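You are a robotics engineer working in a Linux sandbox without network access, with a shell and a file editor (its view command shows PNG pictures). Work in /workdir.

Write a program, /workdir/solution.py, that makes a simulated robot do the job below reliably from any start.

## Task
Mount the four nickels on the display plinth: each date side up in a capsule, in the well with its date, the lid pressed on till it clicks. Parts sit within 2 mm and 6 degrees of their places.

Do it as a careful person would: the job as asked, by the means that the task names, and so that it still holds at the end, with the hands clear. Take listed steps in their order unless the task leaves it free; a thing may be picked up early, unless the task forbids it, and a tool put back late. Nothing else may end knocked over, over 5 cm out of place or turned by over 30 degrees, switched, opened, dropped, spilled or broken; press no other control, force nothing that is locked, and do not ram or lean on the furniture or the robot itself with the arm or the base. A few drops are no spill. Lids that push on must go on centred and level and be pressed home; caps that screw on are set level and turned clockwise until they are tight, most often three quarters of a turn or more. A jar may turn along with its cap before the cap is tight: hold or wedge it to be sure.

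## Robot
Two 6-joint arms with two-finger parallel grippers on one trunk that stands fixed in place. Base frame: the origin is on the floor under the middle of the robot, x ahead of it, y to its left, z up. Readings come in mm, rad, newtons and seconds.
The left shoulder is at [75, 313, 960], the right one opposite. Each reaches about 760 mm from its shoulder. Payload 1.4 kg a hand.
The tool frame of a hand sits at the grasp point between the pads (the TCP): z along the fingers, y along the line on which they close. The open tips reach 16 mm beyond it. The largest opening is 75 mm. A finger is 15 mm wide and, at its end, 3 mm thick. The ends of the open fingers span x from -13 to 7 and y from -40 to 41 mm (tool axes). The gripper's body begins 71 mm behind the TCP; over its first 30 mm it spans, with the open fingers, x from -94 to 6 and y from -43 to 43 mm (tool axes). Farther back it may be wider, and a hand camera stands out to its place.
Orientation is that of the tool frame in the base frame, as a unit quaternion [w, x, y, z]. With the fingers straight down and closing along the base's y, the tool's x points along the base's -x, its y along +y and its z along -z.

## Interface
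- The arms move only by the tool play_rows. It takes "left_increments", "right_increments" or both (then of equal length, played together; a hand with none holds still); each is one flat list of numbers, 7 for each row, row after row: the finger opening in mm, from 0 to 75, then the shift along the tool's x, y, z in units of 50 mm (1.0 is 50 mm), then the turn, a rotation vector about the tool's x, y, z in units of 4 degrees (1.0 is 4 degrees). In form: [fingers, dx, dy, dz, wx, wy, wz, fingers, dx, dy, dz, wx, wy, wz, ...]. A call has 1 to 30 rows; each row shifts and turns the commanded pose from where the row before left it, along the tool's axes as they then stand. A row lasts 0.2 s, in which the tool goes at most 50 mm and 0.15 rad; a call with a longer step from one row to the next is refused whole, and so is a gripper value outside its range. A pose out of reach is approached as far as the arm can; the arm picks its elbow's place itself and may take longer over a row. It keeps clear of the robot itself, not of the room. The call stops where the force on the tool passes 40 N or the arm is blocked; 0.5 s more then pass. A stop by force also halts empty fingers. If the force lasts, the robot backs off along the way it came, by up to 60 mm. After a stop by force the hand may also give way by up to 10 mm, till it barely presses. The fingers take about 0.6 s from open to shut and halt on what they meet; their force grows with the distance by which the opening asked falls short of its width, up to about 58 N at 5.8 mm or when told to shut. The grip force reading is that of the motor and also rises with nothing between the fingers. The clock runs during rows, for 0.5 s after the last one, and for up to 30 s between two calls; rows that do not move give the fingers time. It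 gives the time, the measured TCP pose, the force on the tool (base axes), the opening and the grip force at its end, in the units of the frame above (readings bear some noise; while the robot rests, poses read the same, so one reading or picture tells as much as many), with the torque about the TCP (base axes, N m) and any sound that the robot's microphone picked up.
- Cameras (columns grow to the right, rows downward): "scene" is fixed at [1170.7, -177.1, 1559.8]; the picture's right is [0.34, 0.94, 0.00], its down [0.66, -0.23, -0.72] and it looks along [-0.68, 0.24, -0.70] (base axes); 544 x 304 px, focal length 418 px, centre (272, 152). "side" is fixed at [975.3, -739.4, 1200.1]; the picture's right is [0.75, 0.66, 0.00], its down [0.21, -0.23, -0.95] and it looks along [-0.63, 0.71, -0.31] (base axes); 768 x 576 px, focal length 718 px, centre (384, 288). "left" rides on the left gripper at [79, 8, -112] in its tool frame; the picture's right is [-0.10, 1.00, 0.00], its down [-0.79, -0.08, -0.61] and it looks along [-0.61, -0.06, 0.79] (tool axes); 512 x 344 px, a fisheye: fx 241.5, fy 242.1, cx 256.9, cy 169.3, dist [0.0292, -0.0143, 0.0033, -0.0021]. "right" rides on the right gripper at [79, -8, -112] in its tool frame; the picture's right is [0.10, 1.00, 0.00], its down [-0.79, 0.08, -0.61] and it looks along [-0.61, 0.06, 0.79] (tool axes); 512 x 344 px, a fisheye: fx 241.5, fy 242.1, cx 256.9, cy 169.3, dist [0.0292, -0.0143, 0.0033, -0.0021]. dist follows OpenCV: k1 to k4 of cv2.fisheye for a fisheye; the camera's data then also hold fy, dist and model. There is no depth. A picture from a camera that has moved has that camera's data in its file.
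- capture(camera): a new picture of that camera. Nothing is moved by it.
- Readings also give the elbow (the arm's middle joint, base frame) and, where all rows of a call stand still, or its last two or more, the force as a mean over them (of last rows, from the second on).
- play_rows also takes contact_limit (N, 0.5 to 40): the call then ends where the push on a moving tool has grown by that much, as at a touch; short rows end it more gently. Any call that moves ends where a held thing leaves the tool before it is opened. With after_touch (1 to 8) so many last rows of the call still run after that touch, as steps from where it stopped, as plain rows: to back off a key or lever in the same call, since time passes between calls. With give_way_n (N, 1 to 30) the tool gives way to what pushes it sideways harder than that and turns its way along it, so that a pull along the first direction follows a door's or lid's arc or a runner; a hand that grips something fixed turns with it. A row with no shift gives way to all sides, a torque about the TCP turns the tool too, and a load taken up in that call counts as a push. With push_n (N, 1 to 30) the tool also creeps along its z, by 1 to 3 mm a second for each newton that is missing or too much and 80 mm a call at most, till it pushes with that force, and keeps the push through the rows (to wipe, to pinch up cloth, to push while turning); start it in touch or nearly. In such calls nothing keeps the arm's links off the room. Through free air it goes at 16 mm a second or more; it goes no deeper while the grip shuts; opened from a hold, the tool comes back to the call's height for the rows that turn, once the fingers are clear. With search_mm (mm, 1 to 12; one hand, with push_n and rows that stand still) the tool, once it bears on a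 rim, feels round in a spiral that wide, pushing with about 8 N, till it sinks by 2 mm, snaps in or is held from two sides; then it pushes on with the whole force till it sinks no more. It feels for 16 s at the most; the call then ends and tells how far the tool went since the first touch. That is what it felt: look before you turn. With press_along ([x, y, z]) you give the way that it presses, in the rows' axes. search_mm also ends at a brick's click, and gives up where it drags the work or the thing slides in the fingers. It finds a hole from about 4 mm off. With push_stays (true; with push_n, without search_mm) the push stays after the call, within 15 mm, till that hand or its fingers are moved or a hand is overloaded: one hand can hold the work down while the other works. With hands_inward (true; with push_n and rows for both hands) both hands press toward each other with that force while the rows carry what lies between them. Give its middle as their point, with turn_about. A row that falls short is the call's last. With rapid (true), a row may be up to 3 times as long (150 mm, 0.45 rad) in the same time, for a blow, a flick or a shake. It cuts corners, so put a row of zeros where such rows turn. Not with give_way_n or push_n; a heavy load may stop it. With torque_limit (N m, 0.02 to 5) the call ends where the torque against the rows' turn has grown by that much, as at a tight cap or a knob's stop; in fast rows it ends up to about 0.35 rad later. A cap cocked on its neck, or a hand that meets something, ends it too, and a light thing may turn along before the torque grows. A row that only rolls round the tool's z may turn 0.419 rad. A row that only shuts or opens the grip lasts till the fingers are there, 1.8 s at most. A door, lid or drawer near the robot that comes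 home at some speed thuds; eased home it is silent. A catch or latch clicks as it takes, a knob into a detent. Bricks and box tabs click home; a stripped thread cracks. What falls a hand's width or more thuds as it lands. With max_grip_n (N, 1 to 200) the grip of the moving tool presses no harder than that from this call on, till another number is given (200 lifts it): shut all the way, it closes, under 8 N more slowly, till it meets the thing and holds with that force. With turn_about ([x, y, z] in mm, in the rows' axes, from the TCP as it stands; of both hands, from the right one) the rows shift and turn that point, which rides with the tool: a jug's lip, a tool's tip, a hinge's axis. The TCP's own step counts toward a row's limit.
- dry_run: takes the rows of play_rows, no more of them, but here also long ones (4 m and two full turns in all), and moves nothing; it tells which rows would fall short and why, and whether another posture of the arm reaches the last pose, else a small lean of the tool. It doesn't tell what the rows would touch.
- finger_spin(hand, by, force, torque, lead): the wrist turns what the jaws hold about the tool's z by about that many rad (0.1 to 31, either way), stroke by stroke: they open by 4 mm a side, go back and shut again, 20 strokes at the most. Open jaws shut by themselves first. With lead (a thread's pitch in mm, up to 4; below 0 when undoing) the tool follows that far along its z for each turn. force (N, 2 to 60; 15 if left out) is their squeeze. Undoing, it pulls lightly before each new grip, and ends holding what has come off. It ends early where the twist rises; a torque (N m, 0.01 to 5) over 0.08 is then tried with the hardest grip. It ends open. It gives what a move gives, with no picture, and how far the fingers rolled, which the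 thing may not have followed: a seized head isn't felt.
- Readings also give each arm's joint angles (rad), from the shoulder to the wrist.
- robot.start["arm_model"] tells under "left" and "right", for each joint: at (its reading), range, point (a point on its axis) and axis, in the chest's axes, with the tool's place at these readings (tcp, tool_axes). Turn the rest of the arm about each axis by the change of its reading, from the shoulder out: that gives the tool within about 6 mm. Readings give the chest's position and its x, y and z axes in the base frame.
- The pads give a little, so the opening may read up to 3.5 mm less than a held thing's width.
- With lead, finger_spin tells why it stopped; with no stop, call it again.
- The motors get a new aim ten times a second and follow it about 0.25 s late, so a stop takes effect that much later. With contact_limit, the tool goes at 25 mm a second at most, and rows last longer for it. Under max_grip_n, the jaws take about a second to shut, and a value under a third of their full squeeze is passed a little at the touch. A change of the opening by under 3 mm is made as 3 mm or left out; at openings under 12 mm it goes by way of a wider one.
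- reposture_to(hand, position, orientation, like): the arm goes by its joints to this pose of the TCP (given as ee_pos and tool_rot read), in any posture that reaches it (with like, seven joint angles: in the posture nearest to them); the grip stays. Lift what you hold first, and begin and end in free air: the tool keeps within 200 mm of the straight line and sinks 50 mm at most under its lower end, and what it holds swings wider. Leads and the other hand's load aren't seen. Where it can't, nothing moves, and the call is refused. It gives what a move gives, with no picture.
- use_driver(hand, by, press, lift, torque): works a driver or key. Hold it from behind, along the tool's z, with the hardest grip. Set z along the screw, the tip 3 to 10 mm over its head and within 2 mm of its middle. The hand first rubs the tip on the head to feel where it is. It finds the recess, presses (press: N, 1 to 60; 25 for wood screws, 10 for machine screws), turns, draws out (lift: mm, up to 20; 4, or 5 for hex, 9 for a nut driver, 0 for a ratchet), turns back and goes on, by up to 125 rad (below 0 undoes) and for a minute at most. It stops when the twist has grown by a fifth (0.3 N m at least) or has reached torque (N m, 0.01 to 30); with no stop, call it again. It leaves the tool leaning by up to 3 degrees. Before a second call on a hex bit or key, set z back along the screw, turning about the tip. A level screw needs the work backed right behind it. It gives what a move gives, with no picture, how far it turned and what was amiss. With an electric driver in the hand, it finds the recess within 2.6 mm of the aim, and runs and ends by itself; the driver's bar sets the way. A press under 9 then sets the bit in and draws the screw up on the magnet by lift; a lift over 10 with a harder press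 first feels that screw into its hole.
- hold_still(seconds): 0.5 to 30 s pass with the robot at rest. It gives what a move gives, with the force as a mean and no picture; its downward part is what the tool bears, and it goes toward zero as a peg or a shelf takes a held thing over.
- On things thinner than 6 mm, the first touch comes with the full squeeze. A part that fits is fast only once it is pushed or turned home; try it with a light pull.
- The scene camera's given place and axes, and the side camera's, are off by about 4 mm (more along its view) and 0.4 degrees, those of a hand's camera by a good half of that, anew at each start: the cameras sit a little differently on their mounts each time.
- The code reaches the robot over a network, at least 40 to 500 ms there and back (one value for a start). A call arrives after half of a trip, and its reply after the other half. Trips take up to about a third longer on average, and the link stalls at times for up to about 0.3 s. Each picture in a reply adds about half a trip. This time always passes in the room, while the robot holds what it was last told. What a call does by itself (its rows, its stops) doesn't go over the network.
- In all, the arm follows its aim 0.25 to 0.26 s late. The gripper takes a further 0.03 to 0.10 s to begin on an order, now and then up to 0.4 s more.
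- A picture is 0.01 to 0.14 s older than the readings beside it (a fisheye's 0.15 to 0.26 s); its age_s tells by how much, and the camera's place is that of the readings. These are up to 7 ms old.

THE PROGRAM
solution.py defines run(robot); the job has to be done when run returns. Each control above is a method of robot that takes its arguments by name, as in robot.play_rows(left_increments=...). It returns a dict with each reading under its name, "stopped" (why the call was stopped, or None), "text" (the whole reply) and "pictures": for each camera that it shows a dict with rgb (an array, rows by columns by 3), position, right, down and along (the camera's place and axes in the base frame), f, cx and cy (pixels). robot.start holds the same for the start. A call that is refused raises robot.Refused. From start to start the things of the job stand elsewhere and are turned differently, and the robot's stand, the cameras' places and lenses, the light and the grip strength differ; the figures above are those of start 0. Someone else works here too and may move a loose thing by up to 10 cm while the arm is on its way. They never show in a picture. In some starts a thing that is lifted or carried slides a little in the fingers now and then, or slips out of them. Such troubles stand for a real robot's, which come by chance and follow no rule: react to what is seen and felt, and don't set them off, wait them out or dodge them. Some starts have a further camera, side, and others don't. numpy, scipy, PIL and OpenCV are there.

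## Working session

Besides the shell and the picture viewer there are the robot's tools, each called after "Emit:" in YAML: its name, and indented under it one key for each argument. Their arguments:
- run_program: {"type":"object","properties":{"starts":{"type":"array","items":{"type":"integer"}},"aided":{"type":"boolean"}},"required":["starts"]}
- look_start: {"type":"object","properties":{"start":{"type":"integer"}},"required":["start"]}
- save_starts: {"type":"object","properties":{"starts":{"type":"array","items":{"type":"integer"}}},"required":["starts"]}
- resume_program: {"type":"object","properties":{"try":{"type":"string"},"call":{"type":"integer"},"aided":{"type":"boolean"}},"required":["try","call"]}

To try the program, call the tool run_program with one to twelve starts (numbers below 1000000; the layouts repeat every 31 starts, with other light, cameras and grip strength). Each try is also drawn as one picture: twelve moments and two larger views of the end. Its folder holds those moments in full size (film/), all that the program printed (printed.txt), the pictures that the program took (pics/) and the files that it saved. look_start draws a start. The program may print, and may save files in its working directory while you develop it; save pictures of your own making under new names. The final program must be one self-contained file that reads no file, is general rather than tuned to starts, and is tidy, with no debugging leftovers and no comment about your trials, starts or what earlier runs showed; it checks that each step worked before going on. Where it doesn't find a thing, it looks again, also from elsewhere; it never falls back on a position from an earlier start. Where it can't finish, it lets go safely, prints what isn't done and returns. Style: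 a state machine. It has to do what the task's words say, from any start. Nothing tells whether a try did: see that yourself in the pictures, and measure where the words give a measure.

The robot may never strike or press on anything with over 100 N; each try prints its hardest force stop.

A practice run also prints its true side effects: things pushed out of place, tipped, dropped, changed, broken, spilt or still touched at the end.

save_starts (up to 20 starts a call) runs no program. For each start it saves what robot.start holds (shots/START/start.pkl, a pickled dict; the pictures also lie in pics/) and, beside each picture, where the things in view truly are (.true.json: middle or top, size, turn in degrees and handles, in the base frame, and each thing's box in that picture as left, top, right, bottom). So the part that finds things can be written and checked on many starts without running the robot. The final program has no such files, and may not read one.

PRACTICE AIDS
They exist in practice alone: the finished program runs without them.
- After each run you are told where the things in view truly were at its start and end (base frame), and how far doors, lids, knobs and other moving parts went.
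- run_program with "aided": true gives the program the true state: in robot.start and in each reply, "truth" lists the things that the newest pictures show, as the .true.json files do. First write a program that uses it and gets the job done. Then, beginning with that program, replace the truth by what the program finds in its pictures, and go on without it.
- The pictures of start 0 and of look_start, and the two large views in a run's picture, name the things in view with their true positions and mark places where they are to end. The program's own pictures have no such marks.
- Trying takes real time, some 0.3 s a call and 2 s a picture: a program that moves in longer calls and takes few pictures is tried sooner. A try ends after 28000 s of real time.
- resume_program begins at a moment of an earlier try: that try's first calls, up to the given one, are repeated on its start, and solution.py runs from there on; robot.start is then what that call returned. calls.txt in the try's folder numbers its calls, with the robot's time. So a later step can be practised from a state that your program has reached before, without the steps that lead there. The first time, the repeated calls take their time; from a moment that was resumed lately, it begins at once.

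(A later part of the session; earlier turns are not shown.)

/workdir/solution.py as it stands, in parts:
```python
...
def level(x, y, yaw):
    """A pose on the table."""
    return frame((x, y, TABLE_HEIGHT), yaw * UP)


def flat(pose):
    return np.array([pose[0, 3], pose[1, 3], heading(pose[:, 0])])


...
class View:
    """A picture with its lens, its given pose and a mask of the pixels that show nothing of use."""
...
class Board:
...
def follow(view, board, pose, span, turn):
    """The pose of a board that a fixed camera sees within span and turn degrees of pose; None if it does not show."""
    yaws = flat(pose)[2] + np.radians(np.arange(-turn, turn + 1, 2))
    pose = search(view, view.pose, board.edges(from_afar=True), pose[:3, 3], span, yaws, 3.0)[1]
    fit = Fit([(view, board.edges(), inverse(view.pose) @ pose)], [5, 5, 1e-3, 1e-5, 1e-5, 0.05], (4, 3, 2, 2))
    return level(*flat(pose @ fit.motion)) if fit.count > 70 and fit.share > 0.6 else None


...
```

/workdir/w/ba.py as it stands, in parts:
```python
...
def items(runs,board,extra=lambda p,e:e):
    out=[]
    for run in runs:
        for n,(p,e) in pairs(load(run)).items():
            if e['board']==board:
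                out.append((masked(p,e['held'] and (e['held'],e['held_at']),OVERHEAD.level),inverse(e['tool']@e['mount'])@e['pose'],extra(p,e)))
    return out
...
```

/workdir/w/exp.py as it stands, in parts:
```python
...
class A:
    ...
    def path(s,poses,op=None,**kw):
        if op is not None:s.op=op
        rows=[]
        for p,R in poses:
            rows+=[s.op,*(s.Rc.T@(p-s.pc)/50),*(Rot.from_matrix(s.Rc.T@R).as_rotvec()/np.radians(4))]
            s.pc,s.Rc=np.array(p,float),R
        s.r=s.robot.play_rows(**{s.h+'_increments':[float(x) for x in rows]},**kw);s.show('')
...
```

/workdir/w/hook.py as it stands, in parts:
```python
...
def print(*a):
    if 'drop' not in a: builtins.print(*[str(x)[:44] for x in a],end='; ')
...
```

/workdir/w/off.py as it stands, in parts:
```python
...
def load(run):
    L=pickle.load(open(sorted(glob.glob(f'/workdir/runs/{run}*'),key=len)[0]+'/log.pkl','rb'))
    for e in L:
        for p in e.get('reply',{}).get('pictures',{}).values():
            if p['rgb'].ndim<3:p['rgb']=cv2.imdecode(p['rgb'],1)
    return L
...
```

View /workdir/runs/062_start613207/film.png

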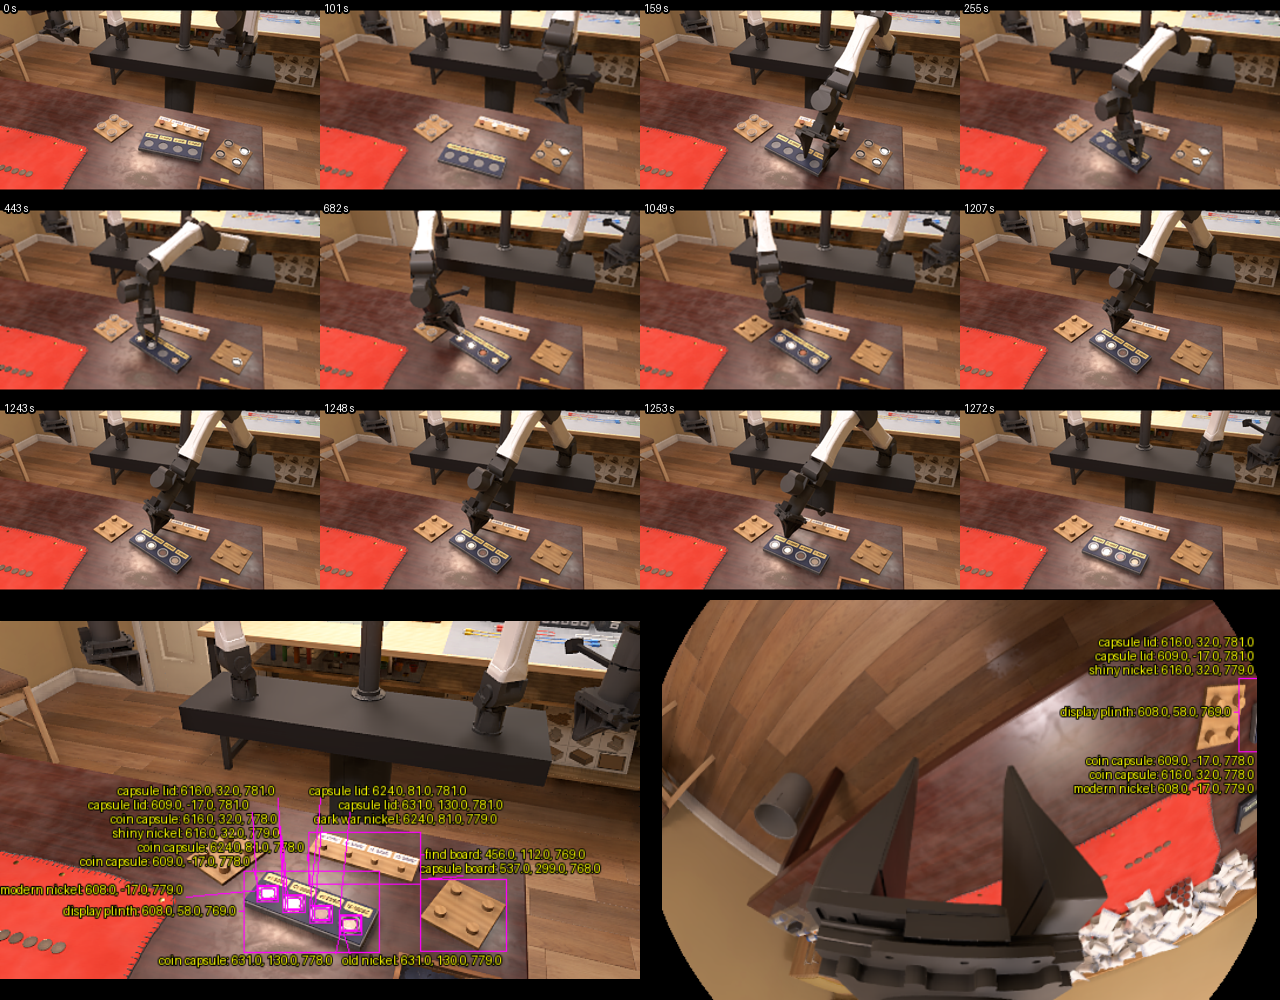

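View /workdir/runs/062_start259675/film.png

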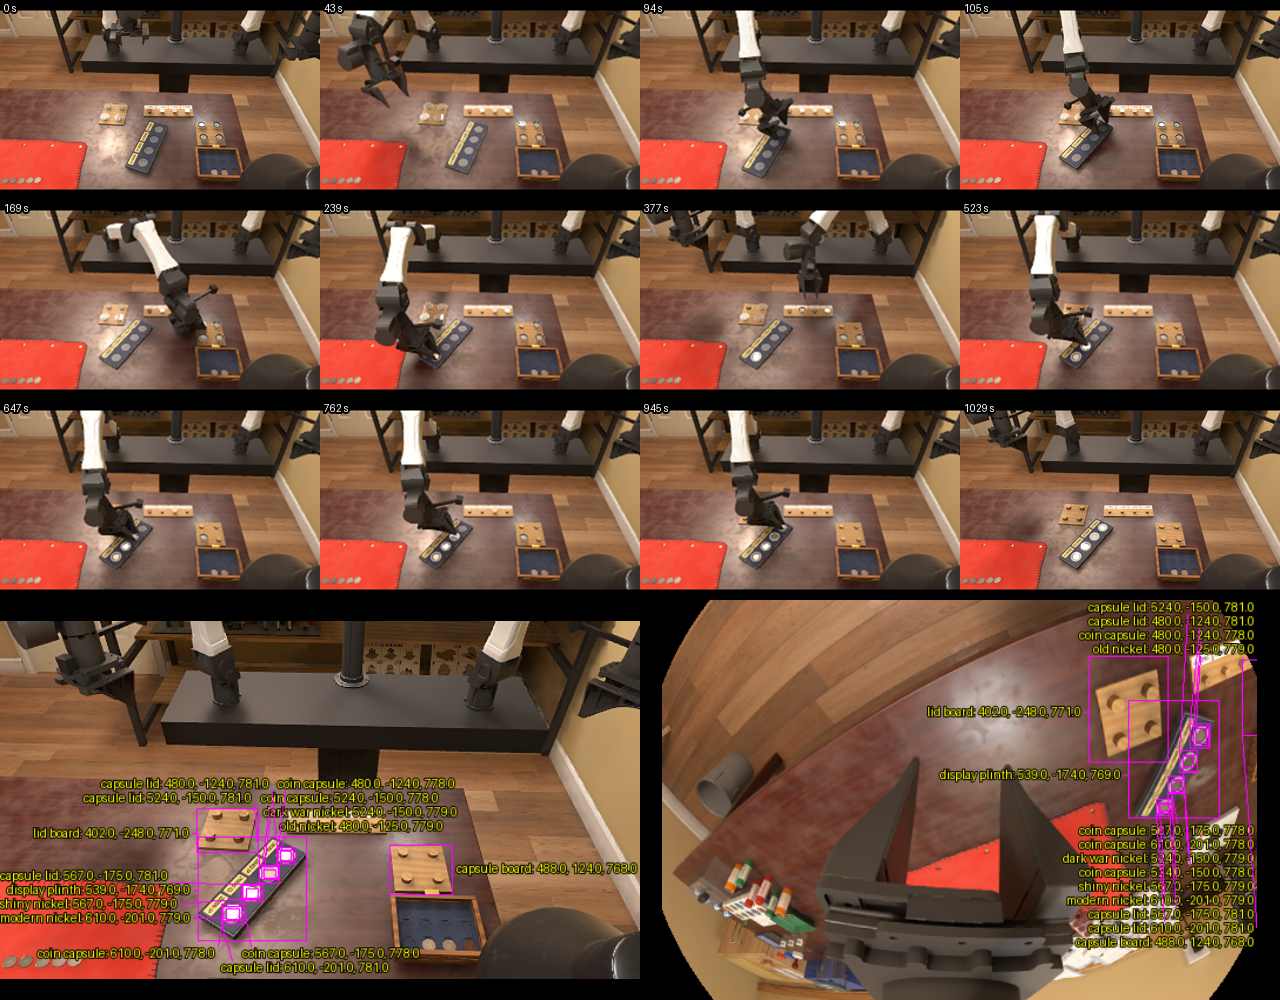

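```bash
cd /workdir; ls runs/062_start259675/film runs/062_start259675/pics | head -60; head -c 9000 runs/062_start259675/calls.txt | cut -c1-200
```

```text
runs/062_start259675/film:
00_0s.png
01_43s.png
02_94s.png
03_105s.png
04_169s.png
05_239s.png
06_377s.png
07_523s.png
08_647s.png
09_762s.png
10_945s.png
11_1029s.png

runs/062_start259675/pics:
000_left.json
000_left.png
000_right.json
000_right.png
000_scene.json
000_scene.png
000_side.json
000_side.png
009_left.json
009_left.png
011_left.json
011_left.png
014_left.json
014_left.png
024_right.json
024_right.png
027_right.json
027_right.png
029_right.json
029_right.png
032_right.json
032_right.png
034_right.json
034_right.png
037_right.json
037_right.png
042_scene.json
042_scene.png
046_right.json
046_right.png
048_right.json
048_right.png
051_right.json
051_right.png
053_right.json
053_right.png
058_scene.json
058_scene.png
060_scene.json
060_scene.png
062_scene.json
062_scene.png
064_scene.json
064_scene.png
066_scene.json
1 4.5 s play_rows
2 8.2 s play_rows
3 14.4 s play_rows
4 20.1 s play_rows
5 21.9 s play_rows
6 22.1 s capture
7 23.8 s play_rows
8 24.0 s capture
9 25.6 s play_rows
10 25.8 s capture
11 27.9 s play_rows
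12 30.1 s play_rows
13 36.9 s play_rows
14 38.6 s play_rows
15 42.9 s play_rows
16 45.7 s play_rows
17 47.4 s play_rows
18 47.6 s capture
19 49.3 s play_rows
20 49.5 s capture
21 51.1 s play_rows
22 51.3 s capture
23 55.7 s play_rows
24 55.9 s capture
25 58.5 s play_rows
26 58.8 s capture
27 61.4 s play_rows
28 61.6 s capture
29 65.0 s play_rows
30 68.6 s play_rows
31 72.8 s play_rows
32 73.0 s capture
33 77.8 s play_rows
34 81.7 s play_rows
35 81.9 s capture
36 84.5 s play_rows
37 84.8 s capture
38 88.1 s play_rows
39 88.3 s capture
40 91.6 s play_rows
41 91.8 s capture
42 93.6 s play_rows
43 95.3 s play_rows
44 97.2 s play_rows
45 97.4 s capture
46 98.9 s play_rows
47 99.1 s capture
48 100.3 s play_rows
49 100.5 s capture
50 102.0 s play_rows
51 102.2 s capture
52 103.4 s play_rows
53 103.6 s capture
54 105.0 s play_rows
55 105.3 s capture
56 108.1 s play_rows
57 109.3 s play_rows
58 111.6 s play_rows
59 113.4 s play_rows
60 116.9 s play_rows
61 121.7 s play_rows
62 122.0 s capture
63 126.5 s play_rows
64 129.8 s play_rows
65 130.0 s capture
66 132.6 s play_rows
67 132.9 s capture
68 136.3 s play_rows
69 136.5 s capture
70 141.3 s play_rows
71 141.5 s capture
72 143.7 s play_rows
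73 143.9 s capture
74 148.5 s play_rows
75 148.8 s capture
76 152.0 s play_rows
77 152.2 s capture
78 155.5 s play_rows
79 158.8 s play_rows
80 162.2 s play_rows
81 162.4 s capture
82 165.9 s play_rows
83 169.2 s play_rows
84 169.4 s capture
85 171.2 s play_rows
86 173.6 s play_rows
87 178.7 s play_rows
88 179.0 s capture
89 182.4 s play_rows
90 182.7 s capture
91 186.1 s play_rows
92 189.4 s play_rows
93 192.7 s play_rows
94 193.0 s capture
95 194.0 s play_rows
96 196.2 s play_rows
97 196.4 s capture
98 201.2 s play_rows
99 201.4 s capture
100 205.1 s play_rows
101 205.3 s capture
102 208.8 s play_rows
103 212.1 s play_rows
104 212.4 s capture
105 214.2 s play_rows
106 216.5 s play_rows
107 221.0 s play_rows
108 221.2 s capture
109 224.8 s play_rows
110 225.1 s capture
111 228.5 s play_rows
112 231.9 s play_rows
113 235.2 s play_rows
114 238.7 s play_rows
115 242.0 s play_rows
116 242.2 s capture
117 245.7 s play_rows
118 249.0 s play_rows
119 249.2 s capture
120 252.7 s play_rows
121 252.9 s capture
122 254.2 s play_rows
123 256.1 s play_rows
124 256.3 s capture
125 262.1 s play_rows
126 262.3 s capture
127 265.6 s play_rows
128 265.8 s capture
129 269.1 s play_rows
130 269.3 s capture
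131 271.2 s play_rows
132 273.5 s play_rows
133 279.0 s play_rows
134 279.2 s capture
135 282.7 s play_rows
136 282.9 s capture
137 286.2 s play_rows
138 289.5 s play_rows
139 289.8 s capture
140 291.0 s play_rows
141 293.1 s play_rows
142 293.4 s capture
143 296.9 s play_rows
144 300.2 s play_rows
145 303.6 s play_rows
146 303.8 s capture
147 305.8 s play_rows
148 308.1 s play_rows
149 309.8 s play_rows
150 311.3 s play_rows
151 314.6 s play_rows
152 316.6 s play_rows
153 317.7 s play_rows
154 318.0 s capture
155 322.3 s play_rows
156 325.9 s play_rows
157 330.0 s play_rows
158 336.2 s play_rows
159 339.3 s play_rows
160 339.6 s capture
161 342.0 s play_rows
162 342.3 s capture
163 345.5 s play_rows
164 345.7 s capture
165 349.0 s play_rows
166 352.3 s play_rows
167 355.6 s play_rows
168 355.8 s capture
169 357.7 s play_rows
170 360.0 s play_rows
171 363.9 s play_rows
172 364.1 s capture
173 367.5 s play_rows
174 367.7 s capture
175 370.9 s play_rows
176 371.2 s capture
177 372.4 s play_rows
178 374.3 s play_rows
179 374.5 s capture
180 377.1 s play_rows
181 380.8 s play_rows
182 387.6 s play_rows
183 389.3 s play_rows
184 393.6 s play_rows
185 399.4 s play_rows
186 399.6 s capture
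187 403.0 s play_rows
188 403.2 s capture
189 406.5 s play_rows
190 409.8 s play_rows
191 410.0 s capture
192 411.8 s play_rows
193 414.1 s play_rows
194 418.0 s play_rows
195 418.2 s capture
196 421.7 s play_rows
197 421.9 s capture
198 425.2 s play_rows
199 425.4 s capture
200 426.7 s play_rows
201 428.8 s play_rows
202 429.0 s capture
203 433.7 s play_rows
204 434.0 s capture
205 437.5 s play_rows
206 437.8 s capture
207 441.1 s play_rows
208 441.4 s capture
209 443.4 s play_rows
210 445.9 s play_rows
211 450.4 s play_rows
212 450.6 s capture
213 454.1 s play_rows
214 454.4 s capture
215 457.9 s play_rows
216 461.2 s play_rows
217 464.6 s play_rows
218 467.9 s play_rows
219 468.1 s capture
220 469.4 s play_rows
221 471.5 s play_rows
222 471.7 s capture
223 476.3 s play_rows
224 476.5 s capture
225 479.8 s play_rows
226 480.0 s capture
227 483.3 s play_rows
228 483.5 s capture
229 485.4 s play_rows
230 487.7 s play_rows
231 492.3 s play_rows
232 492.5 s capture
233 496.1 s play_rows
234 496.3 s capture
235 497.8 s play_rows
236 498.0 s capture
237 501.4 s play_rows
238 504.9 s play_rows
239 505.2 s capture
240 506.2 s play_rows
241 508.3 s play_rows
242 508.5 s capture
243 512.1 s play_rows
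244 512.3 s capture
245 514.1 s play_rows
246 516.3 s play_rows
247 518.0 s play_rows
248 519.5 s play_rows
249 522.6 s play_rows
250 524.6 s play_rows
251 525.9 s play_rows
252 526.1 s capture
253 529.4 s play_rows
254 533.1 s play_rows
255 537.2 s play_rows
256 543.3 s play_rows
257 547.2 s play_rows
258 547.5 s capture
259 550.8 s play_rows
260 551.0 s capture
261 554.2 s play_rows
262 557.5 s play_rows
263 557.7 s capture
264 559.6 s play_rows
265 561.9 s play_rows
266 566.4 s play_rows
267 566.6 s capture
268 570.0 s play_rows
269 570.2 s capture
270 573.4 s play_rows
271 576.7 s play_rows
272 577.0 s capture
273 578.2 s play_rows
274 580.3 s play_rows
275 580.6 s capture
276 583.1 s play_rows
277 586.9 s play_rows
278 593.6 s play_rows
279 595.3 s play_rows
280 599.6 s play_rows
281 605.4 s play_rows
282 605.6 s capture
283 609.0 s play_rows
284 609.2 s capture
285 612.5 s play_rows
286 615.8 s play_rows
287 616.0 s capture
288 617.8 s play_rows
289 620.1 s play_rows
290 623.5 s play_rows
291 623.7 s capture
292 627.2 s play_rows
293 627.4 s capture
294 628.9 s play_rows
295 629.1 s capture
296 632.5 s play_rows
297 635.8 s play_rows
298 639.2 s play_rows
299 639.4 s capture
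300 642.8 s play_rows
301 643.0 s capture
302 646.5 s play_rows
303 646.7 s capture
304 650.2 s play_rows
305 650.4 s capture
306 651.7 s play_rows
307 653.8 s play_rows
308 654.0 s capture
309 657.4 s play_rows
310 657.6 s capture
311 661.1 s play_rows
312 661.3 s capture
313 664.6 s play_rows
314 664.8 s capture
315 668.3 s play_rows
316 668.5 s capture
317 670.4 s play_rows
318 672.7 s play_rows
319 676.0 s play_rows
320 676.3 s capture
321 679.9 s play_rows
322 680.1 s capture
323 683.6 s play_rows
324 686.9 s play_rows
325 690.3 s play_rows
326 693.6 s play_rows
327 693.9 s capture
328 697.4 s play_rows
329 700.7 s play_rows
330 704.0 s play_rows
331 707.4 s play_rows
332 707.6 s capture
333 708.8 s play_rows
334 710.8 s play_rows
335 711.0 s capture
336 714.6 s play_rows
337 714.8 s capture
338 718.1 s play_rows
339 718.3 s capture
340 721.5 s play_rows
341 721.7 s capture
342 723.5 s play_rows
343 725.9 s play_rows
344 729.2 s play_rows
345 729.4 s capture
346 732.9 s play_rows
347 733.1 s capture
348 736.5 s play_rows
349 739.8 s play_rows
350 743.1 s play_rows
351 746.5 s play_rows
352 746.8 s capture
353 750.2 s play_rows
354 753.6 s play_rows
355 753.8 s capture
356 755.1 s play_rows
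357 757.2 s play_rows
358 757.5 s capture
359 761.5 s play_rows
360 761.7 s capture
361 763.6 s play_rows
362 765.7 s play_rows
363 767.4 s play_rows
364 769.0 s play_rows
365 771.9 s play_rows
366 773.8 s play_rows
367 774.9 s play_rows
368 775.1 s capture
369 777.8 s play_rows
370 781.4 s play_rows
371 785.6 s play_rows
372 791.7 s play_rows
373 796.2 s play_rows
374 796.6 s capture
375 800.0 s play_rows
376 800.2 s capture
377 803.4 s play_rows
378 806.8 s play_rows
379 810.1 s play_rows
380 813.4 s play_rows
381 816.7 s play_rows
382 817.0 s capture
383 819.0 s play_rows
384 821.3 s play_rows
385 825.2 s play_rows
386 825.4 s capture
387 828.8 s play_rows
388 829.1 s capture
389 832.5 s play_rows
390 835.9 s play_rows
391 839.2 s play_rows
392 839.4 s capture
393 840.7 s play_rows
394 842.8 s play_rows
395 843.0 s capture
396 845.6 s play_rows
397 849.1 s play_rows
398 855.9 s play_rows
399 857.5 s play_rows
400 861.9 s play_rows
401 867.6 s play_rows
402 867.8 s capture
403 871.2 s play_rows
404 871.4 s capture
405 874.6 s play_rows
406 874.9 s capture
407 876.7 s play_rows
408 879.0 s play_rows
409 881.8 s play_rows
410 882.0 s capture
411 885.4 s play_rows
412 885.8 s capture
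413 889.3 s play_rows
414 892.8 s play_rows
415 896.1 s play_rows
416 899.5 s play_rows
417 899.8 s capture
418 901.0 s play_rows
419 903.1 s play_rows
420 903.3 s capture
421 906.8 s play_rows
422 907.0 s capture
423 910.7 s play_rows
424 910.9 s capture
425 914.1 s play_rows
426 917.4 s play_rows
427 920.8 s play_rows
428 920.9 s capture
429 922.8 s play_
```

```bash
cd /workdir; grep -n "plinth" solution.py | head -150
```

```text
1:"""Mount four nickels on the display plinth: capsule, coin and lid for each dated well."""
309:        self.top = PLINTH_TOP if name == "plinth" else BOARD_TOP
310:        self.size = np.array({"plinth": (210, 80), "coin": (200, 62)}.get(name, (100, 110)))
311:        label = {"plinth": (0, -36, PLINTH_TOP), "coin": (0, -31.7, BOARD_TOP + 0.6)}.get(name)
331:        if self.name == "plinth":
816:def pair_dates(plinth, coin_board):
818:    if any(patch is None for _, patch in plinth.dates + coin_board.dates):
821:                          for _, coin in coin_board.dates] for _, well in plinth.dates])
934:# ------------------------------------------------------------------ where to slide the plinth when a well is out of reach
937:GYRATION = 80.0         # turns the plinth's yaw into a length
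940:FRICTION_RADIUS = 83.0  # the larger, the less a push off its middle turns the plinth
941:STROKE = 10.0           # of the plinth, between two looks
946:    """How far a pose lies inside what still counts as the plinth's own place."""
976:    """The free table around the plinth: where there is no board and the picture shows no sharp edge."""
979:        plinth, self.start = next((board, flat(pose)) for board, pose in poses.items() if board.name == "plinth")
987:            if board is not plinth:
993:        self.rim = polyline(np.array(plinth.hull())[[0, 2, 6, 4, 0]], ANY, 0, spacing=7, inset=0)[:, :3]
1034:        """The first of the one or two pushes that bring the plinth nearest to home; None if none helps."""
1044:    """A hold on the plinth: one finger in an empty well, the other on the outside, toward side."""
1046:    def __init__(self, arm, seat, side, plinth):
1047:        outer = np.where(side, side * np.r_[plinth.size / 2, 0], seat)
1053:        """The stance that holds the plinth at pose, with some reach to spare; None if there is none."""
1060:    """A push with the shut fingertips, square to the plinth's side."""
1074:        """Where the fingertips come down; farther off where the fingers will lean over the plinth."""
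1078:        """How the plinth moves, in its own frame, while the fingertips go a distance."""
1128:        self.boards = [Board(name) for name in ("plinth", "coin", "capsule", "lid")]
1129:        self.plinth, self.coin_board = self.boards[:2]
1315:        if not self.plinth.gap(spot):
1316:            shifts = [shift for shift in shifts if not self.plinth.gap(spot + shift * (1.2 + 10 / max(length(shift), 1)))]
1356:        if self.plinth.gap(stray.position()) > 0:
1358:        there = transform(inverse(self.plinth.pose), stray.position())
1369:        return self.spare(transform(self.plinth.pose, well.seat))
1388:        for arm in sorted(self.arms, key=lambda arm: arm.spare(self.plinth.pose[:3, 3])):
1401:        """Sees with a hand's camera where the plinth lies for the arms."""
1402:        arm = max(self.arms, key=lambda arm: arm.spare(self.plinth.pose[:3, 3]))
1405:        self.visit(arm, self.plinth, PLINTH_TOP * UP)
1411:            for board, k in itertools.product((self.plinth, self.coin_board), (1, 2, 0, 3)):
1418:            order, lead = pair_dates(self.plinth, self.coin_board)
1436:        untouched = self.home is None and not self.plinth.parts
1454:        return [well for well in self.wells if not self.plinth.parts_at(well.seat)]
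1462:        kind, workers = well.wants(), self.reaching(transform(self.plinth.pose, well.seat))
1465:                yield (-1, arm is not self.active), Errand(arm, well.stack[-1], well, self.plinth, well.place_for(LID))
1467:            if part.kind is not kind or part.board is self.plinth or kind is COIN and part is not well.coin or any(
1476:                    yield (rank, *ease), Errand(arm, part, well, self.plinth, well.place_for(kind))
1544:            there = transform(inverse(self.plinth.pose), spot)
1590:        coin = Part(COIN, self.plinth, np.r_[transform(inverse(self.plinth.pose), part.position())[:2], middle[2]])
1592:            sight(arm, coin, self.visit(arm, self.plinth, middle))
1598:        self.steer(arm, self.plinth, middle + 12 * UP, 3, (-3, 3))
1599:        self.steer(arm, self.plinth, (middle + coin.place) / 2 + 4 * UP, 0.6, (-1.5, 1))
1658:        mounts = board is self.plinth
1687:        in_capsule = board is self.plinth and part.kind is COIN
1694:        well.clicked |= arm.clicked and part.kind is LID and board is self.plinth
1697:        if board is self.plinth:
1708:        if board is self.plinth or off > 7:
1728:        if arm is not self.active or length(arm.pose()[:3, 3] - transform(self.plinth.pose, top)) > 40:
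1730:            self.visit(arm, self.plinth, top)
1733:        self.steer(arm, self.plinth, top + 11 * UP, 1.5, (-3, 2.5))
1734:        joints = arm.joints_for(transform(self.plinth.pose, top))
1749:    # ---- states: sliding the plinth
1752:        """Parks the arms and follows the boards with the scene camera. The plinth's own place moves with it when another moves it."""
1760:            if board is self.plinth and self.home is not None and apart(pose, self.seen[board]) > 25:
1768:        """Follows the plinth with the scene camera while an arm moves it; tells whether it shows."""
1769:        plinth, before, view = self.plinth, self.seen[self.plinth], self.picture("scene")
1772:        found = follow(view, plinth, expected, 22, 10)
1773:        self.seen[plinth] = expected if found is None else found
1774:        plinth.pose = level(*flat(plinth.pose) + flat(self.seen[plinth]) - flat(before))
1778:        """Clears the hand after it has moved the plinth, and sees where that has got to."""
1781:        offset = flat(self.seen[self.plinth]) - flat(self.plinth.pose)
1783:        self.home, self.plinth.pose = home, level(*flat(self.seen[self.plinth]) - offset)
1786:        """Slides the plinth, no farther than it must, to where the arms reach the wells that wait."""
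1787:        plinth = self.plinth
1791:        offset = room.start - flat(plinth.pose)
1800:        self.visit(arm, plinth, pinch.place)
1801:        self.steer(arm, plinth, pinch.place + 16 * UP, 4, (-4, 4))
1802:        self.steer(arm, plinth, pinch.place + 6 * UP, 2.5, (-2, 2))
1803:        arm.touch(transform(plinth.pose, pinch.place), 1.5)
1809:            print(f"The hold on the plinth ended early: {trouble}")
1812:        reached = need.margin(*flat(self.seen[plinth]))
1813:        if apart(self.seen[plinth], level(*goal)) < apart(level(*room.start), level(*goal)) - 15:
1822:                pinch = Pinch(arm, well.seat, np.array(side, float), self.plinth)
1829:            raise Trouble("the plinth is out of reach")
1833:        """Draws the held plinth straight toward goal, stroke by stroke, until it is far enough or the hold gives."""
1835:            gap = goal - flat(self.seen[self.plinth])
1838:        plinth, pull, whole, gripped, blind = self.plinth, 3.5, left(), arm.read("opening"), 0
1840:            before, seen, hand = left(), self.seen[plinth], arm.pose()
1846:            target = level(*flat(plinth.pose) + step / (1, 1, GYRATION)) @ inverse(plinth.pose) @ hand
1851:            torque = (pull * GYRATION * way[2] + np.cross(plinth.pose[:3, 3] - hand[:3, 3], force)[2]) * UP
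1855:            expected = level(*flat(seen) + flat(carried[0] @ inverse(carried[1]) @ plinth.pose) - flat(plinth.pose))
1860:        """Pushes the plinth back toward its own place."""
1861:        plinth, room = self.plinth, Room(self.overview(), self.seen)
1865:        offset = room.start - flat(plinth.pose)
1871:        arm.opening, start = 3.0, push.start(plinth.pose, arm.base)
1872:        self.visit(arm, plinth, start)
1873:        self.steer(arm, plinth, start + 28 * UP, 2.5, (-4, 4))
1874:        arm.touch(transform(plinth.pose, start), 1.5)
1877:            arm.move(arm.joints_near(arm.pose()[:3, 3] + plinth.pose[:3, :3] @ (4 * UP - 8 * push.inward), 0), pace=10)
1879:            print(f"The push on the plinth ended early: {trouble}")
1884:        """Slides the fingertips along the table, stroke by stroke, as long as that brings the plinth nearer to goal."""
1885:        plinth, force, floor, blind = self.plinth, 1.0, arm.pose()[2, 3], 0
1887:            seen, hand, inward = self.seen[plinth], arm.pose()[:3, 3], plinth.pose[:3, :3] @ push.inward
1892:            standoff = (transform(plinth.pose, push.place) - hand) @ inward
1893:            target = transform(plinth.pose @ push.motion(0 if lifted else STROKE), push.place - standoff * push.inward)
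1948:            wells = [(self.plinth, seat + CAPSULE.ends * UP, CAPSULE) for seat in ROW if span > 30]
1962:        in_capsule = errand.board is self.plinth and part.kind is COIN and errand.searches == 1
1976:        view = self.visit(arm, self.plinth, shell.place)
2011:        if self.home is not None and leeway(self.home, *flat(self.seen[self.plinth])) < 0:
2012:            print("Not done: the plinth is not back in its place.")
```

```bash
cd /workdir; python - <<'E'
from PIL import Image, ImageDraw
import glob,os
fs=sorted(glob.glob('runs/062_start259675/pics/*_scene.png'))
print([os.path.basename(f) for f in fs])
fs=fs[:9]+fs[-1:]
fs=[ 'runs/062_start259675/film/01_43s.png','runs/062_start259675/film/02_94s.png']+fs
W=Image.new('RGB',(4*400,3*340))
for i,f in enumerate(fs):
    im=Image.open(f).convert('RGB')
    s=im.width/544
    im=im.crop([int(v*s) for v in (140,130,340,300)]).resize((400,340),Image.BICUBIC)
    ImageDraw.Draw(im).text((3,3),os.path.basename(f),fill=(255,255,0))
    W.paste(im,((i%4)*400,(i//4)*340))
W.save('w/chk_259675.png')
E
sed -n 934,975p solution.py; sed -n 1749,1900p solution.py
```

```text
['000_scene.png', '042_scene.png', '058_scene.png', '060_scene.png', '062_scene.png', '064_scene.png', '066_scene.png', '068_scene.png', '077_scene.png', '533_scene.png']
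# ------------------------------------------------------------------ where to slide the plinth when a well is out of reach
# Poses are (x, y, yaw) as the scene camera sees them.

GYRATION = 80.0         # turns the plinth's yaw into a length
ALLOWED_SHIFT, ALLOWED_TURN = 50.0, np.radians(30)
COMFORT = 12.0          # a margin beyond which nothing is gained
FRICTION_RADIUS = 83.0  # the larger, the less a push off its middle turns the plinth
STROKE = 10.0           # of the plinth, between two looks
CELL, SHIFT_CELLS, RIM_CELLS, TURNS = 4.0, 48, 30, np.radians(np.arange(-93, 94, 3))


def leeway(home, x, y, yaw):
    """How far a pose lies inside what still counts as the plinth's own place."""
    return np.minimum(ALLOWED_SHIFT - np.hypot(x - home[0], y - home[1]),
                      GYRATION * (ALLOWED_TURN - np.abs(wrap(yaw - home[2]))))


def astray(home, x, y, yaw):
    """A measure of how far a pose is from home that weighs most what exceeds the allowance."""
    return np.hypot(np.hypot(x - home[0], y - home[1]), GYRATION * wrap(yaw - home[2])) - np.minimum(leeway(home, x, y, yaw), COMFORT)


def apart(pose, other):
    gap = difference(pose, other)
    return length((*gap[:2], GYRATION * gap[5]))


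class Need:
    """What a slide is for: to bring each of some seats into a circle of easy reach."""

    def __init__(self, seats, circles):
        self.seats, self.circles = seats, circles

    def margin(self, x, y, yaw):
        margin = COMFORT
        for seat in self.seats:
            spot = x + 1j * y + np.exp(1j * yaw) * complex(*seat[:2])
            margin = np.minimum(margin, np.max([radius - np.abs(spot - complex(*centre)) for centre, radius in self.circles], 0))
        return margin


class Room:
    # ---- states: sliding the plinth

    def overview(self):
        """Parks the arms and follows the boards with the scene camera. The plinth's own place moves with it when another moves it."""
        self.park()
        view = self.latest = self.picture("scene")
        for board in self.boards:
            poses = (follow(view, board, self.seen[board], span, turn) for span, turn in ((25, 6), (140, 44), (400, 180)))
            pose = next((pose for pose in poses if pose is not None), None)
            if pose is None:
                continue
            if board is self.plinth and self.home is not None and apart(pose, self.seen[board]) > 25:
                self.home = self.home + flat(pose) - flat(self.seen[board])
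            if apart(pose, board.pose) > 40:
                board.pose = pose
            self.seen[board] = pose
        return view

    def track(self, arm, expected):
        """Follows the plinth with the scene camera while an arm moves it; tells whether it shows."""
        plinth, before, view = self.plinth, self.seen[self.plinth], self.picture("scene")
        for hull in arm.limbs():
            view.hide(transform(inverse(view.pose), hull))
        found = follow(view, plinth, expected, 22, 10)
        self.seen[plinth] = expected if found is None else found
        plinth.pose = level(*flat(plinth.pose) + flat(self.seen[plinth]) - flat(before))
        return found is not None

    def review(self):
        """Clears the hand after it has moved the plinth, and sees where that has got to."""
        self.active.rise(CARRY_HEIGHT)
        home, self.home = self.home, None
        offset = flat(self.seen[self.plinth]) - flat(self.plinth.pose)
        self.earlier = self.overview(), self.hulls()
        self.home, self.plinth.pose = home, level(*flat(self.seen[self.plinth]) - offset)

    def slide(self):
        """Slides the plinth, no farther than it must, to where the arms reach the wells that wait."""
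        plinth = self.plinth
        self.slides += 1
        room = Room(self.overview(), self.seen)
        self.home = room.start if self.home is None else self.home
        offset = room.start - flat(plinth.pose)
        need = Need([well.seat for well in self.waiting()], [(arm.base[:2] + offset[:2], arm.reach - 4) for arm in self.arms])
        margin, goal = room.best_pose(need, self.home)
        if margin < need.margin(*room.start) + 2:
            return self.inspect
        pinch, stance = self.choose_pinch([level(*pose - offset) for pose in np.linspace(room.start, goal, 7)], room)
        arm = pinch.arm
        self.ready(arm, stance)
        arm.opening = min(75.0, pinch.width + 20)
        self.visit(arm, plinth, pinch.place)
        self.steer(arm, plinth, pinch.place + 16 * UP, 4, (-4, 4))
        self.steer(arm, plinth, pinch.place + 6 * UP, 2.5, (-2, 2))
        arm.touch(transform(plinth.pose, pinch.place), 1.5)
        arm.grip(0, max_grip_n=200)
        try:
            self.tow(arm, pinch, goal, lambda pose: need.margin(*pose) > min(margin - 2, 9))
            arm.move(arm.now(), pace=10)
        except (Trouble, self.robot.Refused) as trouble:
            print(f"The hold on the plinth ended early: {trouble}")
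        arm.grip(min(75.0, arm.read("opening") + 16))
        self.review()
        reached = need.margin(*flat(self.seen[plinth]))
        if apart(self.seen[plinth], level(*goal)) < apart(level(*room.start), level(*goal)) - 15:
            self.slides = min(self.slides, 1)
        return self.slide if reached < min(margin - 5, 2) and self.slides < 4 else self.inspect

    def choose_pinch(self, path, room):
        """The hold that is firmest and lasts longest along the path, and the stance that takes it."""
        best = ((0,), None, None)
        for arm, well, tilt in itertools.product(self.arms, self.empty_wells(), (36, 42, 46)):
            for side in [(0, -1, 0)] + [(np.sign(well.seat[0]), 0, 0)] * (well in self.wells[1:-1]):
                pinch = Pinch(arm, well.seat, np.array(side, float), self.plinth)
                stances = list(itertools.takewhile(bool, (pinch.stance(pose, tilt) for pose in path)))
                if len(stances) > 1 and room.gap_at(transform(level(*room.start), pinch.outside)) > 0:
                    elbow = arm.solve(transform(path[0], pinch.place), stances[0])[2]
                    merit = (min(len(stances), 3), elbow > EASY_ELBOW, pinch.width, len(stances), min(elbow, 0.9), -abs(tilt - 42))
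                    best = max(best, (merit, pinch, stances[0]), key=lambda option: option[0])
        if best[1] is None:
            raise Trouble("the plinth is out of reach")
        return best[1:]

    def tow(self, arm, pinch, goal, enough):
        """Draws the held plinth straight toward goal, stroke by stroke, until it is far enough or the hold gives."""
        def left():
            gap = goal - flat(self.seen[self.plinth])
            return np.r_[gap[:2], GYRATION * wrap(gap[2])]

        plinth, pull, whole, gripped, blind = self.plinth, 3.5, left(), arm.read("opening"), 0
        for _ in range(int(length(whole) / 6) + 8):
            before, seen, hand = left(), self.seen[plinth], arm.pose()
            if enough(flat(seen)) or length(before) < 3 or blind > 3 or not pinch.width - 7 < arm.read("opening") < gripped + 0.7:
                break
            step = before - whole * max(0, (before @ whole / length(whole) - STROKE) / length(whole))
            step *= min(1, 1.3 * STROKE / length(step))
            way = step / length(step)
            target = level(*flat(plinth.pose) + step / (1, 1, GYRATION)) @ inverse(plinth.pose) @ hand
            joints = arm.chain.solve(frame(target[:3, 3], tool_turn(heading(target[:3, 2]), arm.stance.tilt)), arm.now(), arm.tip)
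            if not arm.manages(joints):
                break
            force = pull * way * (1, 1, 0)
            torque = (pull * GYRATION * way[2] + np.cross(plinth.pose[:3, 3] - hand[:3, 3], force)[2]) * UP
            aim = arm.exert(joints, force - 1.2 * UP, torque)
            arm.play(arm.ramp([aim], 8) + [aim])
            carried = [level(*pose[:2, 3], heading(pose[:3, 2])) for pose in (arm.pose(), hand)]
            expected = level(*flat(seen) + flat(carried[0] @ inverse(carried[1]) @ plinth.pose) - flat(plinth.pose))
            blind = 0 if self.track(arm, expected) else blind + 1
            pull = np.clip(pull + 0.1 * (0.7 * step - (before - left())) @ way + 0.3 * (length(before - left()) < 2), 2, 8.5)

    def restore(self):
        """Pushes the plinth back toward its own place."""
        plinth, room = self.plinth, Room(self.overview(), self.seen)
        if leeway(self.home, *room.start) > 6 or self.pushes >= 6:
            return self.finish
        self.pushes += 1
        offset = room.start - flat(plinth.pose)
        choice = room.best_push({arm: (arm.base[:2] + offset[:2], arm.reach_in(PUSHING) - 6) for arm in self.arms}, self.home)
        if choice is None:
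            return self.finish
        arm, push, distance, goal = choice
        self.ready(arm, PUSHING)
        arm.opening, start = 3.0, push.start(plinth.pose, arm.base)
        self.visit(arm, plinth, start)
        self.steer(arm, plinth, start + 28 * UP, 2.5, (-4, 4))
        arm.touch(transform(plinth.pose, start), 1.5)
        try:
            self.shove(arm, push, distance, goal, room)
            arm.move(arm.joints_near(arm.pose()[:3, 3] + plinth.pose[:3, :3] @ (4 * UP - 8 * push.inward), 0), pace=10)
        except (Trouble, self.robot.Refused) as trouble:
            print(f"The push on the plinth ended early: {trouble}")
        self.review()
        return self.restore

    def shove(self, arm, push, distance, goal, room):
        """Slides the fingertips along the table, stroke by stroke, as long as that brings the plinth nearer to goal."""
        plinth, force, floor, blind = self.plinth, 1.0, arm.pose()[2, 3], 0
        for _ in range(int(distance / 6) + 8):
            seen, hand, inward = self.seen[plinth], arm.pose()[:3, 3], plinth.pose[:3, :3] @ push.inward
            ahead, lifted = seen @ push.motion(STROKE), hand[2] > floor + 5
            if (apart(ahead, goal) > apart(seen, goal) or leeway(self.home, *flat(seen)) > 20
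                    or room.clearance(ahead) < min(2, room.clearance(seen)) or blind > 4 or hand[2] > floor + 13):
                break
            standoff = (transform(plinth.pose, push.place) - hand) @ inward
            target = transform(plinth.pose @ push.motion(0 if lifted else STROKE), push.place - standoff * push.inward)
            joints = arm.solve(np.r_[target[:2], min(hand[2], floor)], PUSHING)
            if not arm.manages(joints):
                break
            aim = arm.exert(joints, (1 if lifted else force) * inward - 2.2 * UP)
            arm.play(arm.ramp([aim], 8) + [aim])
            gone = length((arm.pose()[:3, 3] - hand)[:2])
            blind = 0 if self.track(arm, seen @ push.motion(max(0, gone - max(0, standoff - 10)))) else blind + 1
```

View /workdir/w/chk_259675.png

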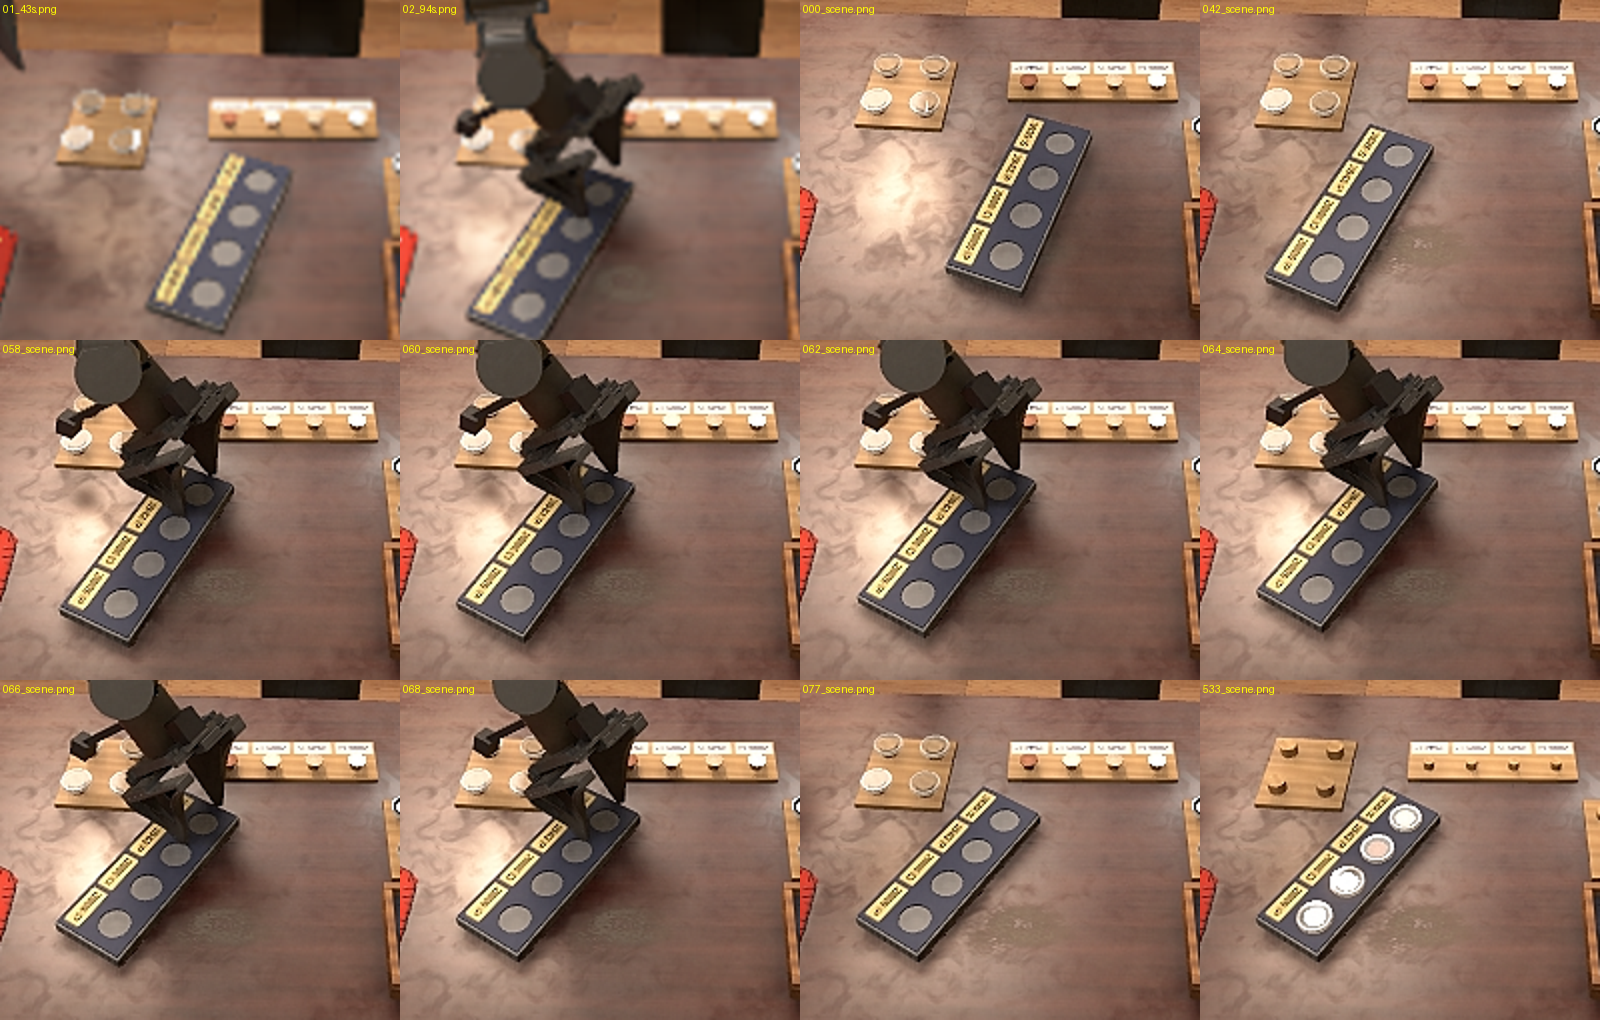

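```bash
cd /workdir; grep -n "^def follow" -A22 solution.py; grep -n "^class View" -A30 solution.py; grep -n "^def flat" -A4 solution.py; grep -n "^def level" -A4 solution.py; ls runs/062_start613207/pics | grep scene.png | tr '\n' ' '; cat runs/062_start613207/pics/000_scene.json; grep -n -i -E "debug|trial|earlier run|start [0-9]|TODO|open\(|imwrite|\.save\(|truth" solution.py
```

```text
728:def follow(view, board, pose, span, turn):
729-    """The pose of a board that a fixed camera sees within span and turn degrees of pose; None if it does not show."""
730-    yaws = flat(pose)[2] + np.radians(np.arange(-turn, turn + 1, 2))
731-    pose = search(view, view.pose, board.edges(from_afar=True), pose[:3, 3], span, yaws, 3.0)[1]
732-    fit = Fit([(view, board.edges(), inverse(view.pose) @ pose)], [5, 5, 1e-3, 1e-5, 1e-5, 0.05], (4, 3, 2, 2))
733-    return level(*flat(pose @ fit.motion)) if fit.count > 70 and fit.share > 0.6 else None
734-
735-
736-def new_spots(before, then, view, now, way):
737-    """Small spots in a fixed camera's picture that an earlier one lacks, the strongest and nearest to a way first.
738-
739-    then and now hold the hulls of the known things in both pictures; what has moved between them is left aside.
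740-    """
741-    view = View(view.lens)
742-    for thing in {*then, *now}:
743-        hulls = [things[thing] for things in (then, now) if thing in things]
744-        if len(hulls) == 1 or np.abs(hulls[0] - hulls[1]).max() > 8:
745-            for hull in hulls:
746-                view.hide(transform(inverse(view.pose), hull), 3)
747-    ground = np.stack(np.meshgrid(np.arange(320, 800, 3.0), np.arange(-600, 600, 3.0), TABLE_HEIGHT + 6, indexing="ij"), -1)[:, :, 0]
748-    pixels = view.project(transform(inverse(view.pose), ground))
749-    change = np.log((view.sample(pixels) + 25) / (before.sample(pixels) + 25))
750-    change -= ndimage.median_filter(change[::3, ::3], (9, 9, 1)).repeat(3, 0).repeat(3, 1)[:len(change), :change.shape[1]]
102:class View:
103-    """A picture with its lens, its given pose and a mask of the pixels that show nothing of use."""
104-
105-    def __init__(self, picture):
106-        self.lens = picture
107-        self.pose = frame(picture["position"], Rotation.from_matrix(
108-            np.array([picture["right"], picture["down"], picture["along"]]).T).as_matrix())
109-        self.rgb = cv2.GaussianBlur(picture["rgb"].astype(np.float32), (0, 0), 0.7)
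110-        self.hidden = cv2.dilate((cv2.blur(self.rgb.max(2), (5, 5)) < 4).astype(np.uint8), np.ones((9, 9)))
111-
112-    def project(self, points):
113-        """Pixels of points given in the camera's frame."""
114-        lens = self.lens
115-        if "dist" in lens:
116-            radius = np.hypot(points[..., 0], points[..., 1]) + 1e-9
117-            angle = np.minimum(np.arctan2(radius, points[..., 2]), 1.4)
118-            scale = angle * np.polyval([*lens["dist"][::-1], 1], angle ** 2) / radius
119-        else:
120-            scale = 1 / np.maximum(points[..., 2], 1.0)
121-        focal = np.array([lens["f"], lens.get("fy", lens["f"])])
122-        return points[..., :2] * scale[..., None] * focal + [lens["cx"] - 0.5, lens["cy"] - 0.5]
123-
124-    def sample(self, pixels):
125-        return cv2.remap(self.rgb, pixels.astype(np.float32), None, cv2.INTER_LINEAR, borderMode=cv2.BORDER_REPLICATE)
126-
127-    def shows(self, pixels):
128-        rows, columns = self.hidden.shape
129-        inside = (pixels > 3).all(-1) & (pixels < [columns - 4, rows - 4]).all(-1)
130-        index = np.where(inside[..., None], pixels, 0).round().astype(int)
131-        return inside & (self.hidden[index[..., 1], index[..., 0]] == 0)
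132-
58:def flat(pose):
59-    return np.array([pose[0, 3], pose[1, 3], heading(pose[:, 0])])
60-
61-
62-# ------------------------------------------------------------------ vision
53:def level(x, y, yaw):
54-    """A pose on the table."""
55-    return frame((x, y, TABLE_HEIGHT), yaw * UP)
56-
57-
000_scene.png 072_scene.png 087_scene.png 089_scene.png 091_scene.png 093_scene.png 095_scene.png 097_scene.png 099_scene.png 101_scene.png 103_scene.png 105_scene.png 107_scene.png 109_scene.png 111_scene.png 113_scene.png 121_scene.png 620_scene.png 630_scene.png 632_scene.png 639_scene.png 640_scene.png 650_scene.png 652_scene.png 654_scene.png 656_scene.png 658_scene.png 660_scene.png 662_scene.png 664_scene.png 666_scene.png 668_scene.png 674_scene.png 675_scene.png {"position": [1125.3, 238.5, 1390.8], "right": [-0.2978, 0.9546, 0.0], "down": [0.5641, 0.176, -0.8067], "along": [-0.7701, -0.2403, -0.591], "f": 417.6, "cx": 272.0, "cy": 152.0, "age_s": 0.108}
```

```bash
cd /workdir; python - <<'E'
import json,numpy as np,sys
from PIL import Image
import solution as S
def view(run,n):
    d=json.load(open(f'runs/{run}/pics/000_scene.json'))
    d={k:(np.array(v) if isinstance(v,list) else v) for k,v in d.items()}
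    d['rgb']=np.array(Image.open(f'runs/{run}/pics/{n}_scene.png').convert('RGB'))
    return S.View(d)
b=S.Board('plinth')
for run,ns,(x,y) in (('062_start259675',['000','042','077','533'],(550,-99)),('062_start613207',['000','072','121','620','639','675'],(561,99))):
    p=S.level(x,y,0); P=[]
    for n in ns:
        q=S.follow(view(run,n),b,p,140,180)
        if q is None: print(run,n,None); continue
        f=S.flat(q); P.append(f); p=q
        print(run,n,f[:2].round(0),round(np.degrees(f[2])%180,1))
    for a,c,t in ((P[0],P[1],'before touch'),(P[1],P[-1],'own share')):
        print('  ',t,round(np.hypot(*(c-a)[:2])),'mm',round((np.degrees(c[2]-a[2])+90)%180-90,1),'deg')
E
cmp solution.py w/sol_062.py && echo unchanged
```

```text
062_start259675 000 [550. -95.] 162.3
062_start259675 042 [ 568. -164.] 158.7
062_start259675 077 [ 539. -169.] 149.5
062_start259675 533 [ 539. -169.] 149.4
   before touch 72 mm -3.6 deg
   own share 29 mm -9.3 deg
062_start613207 000 [559. 102.] 92.6
062_start613207 072 [633.  60.] 88.6
062_start613207 121 [583.  67.] 67.4
062_start613207 620 [583.  67.] 67.3
062_start613207 639 [583.  67.] 67.4
062_start613207 675 [607.  60.] 81.5
   before touch 84 mm -4.0 deg
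   own share 26 mm -7.1 deg
unchanged
```

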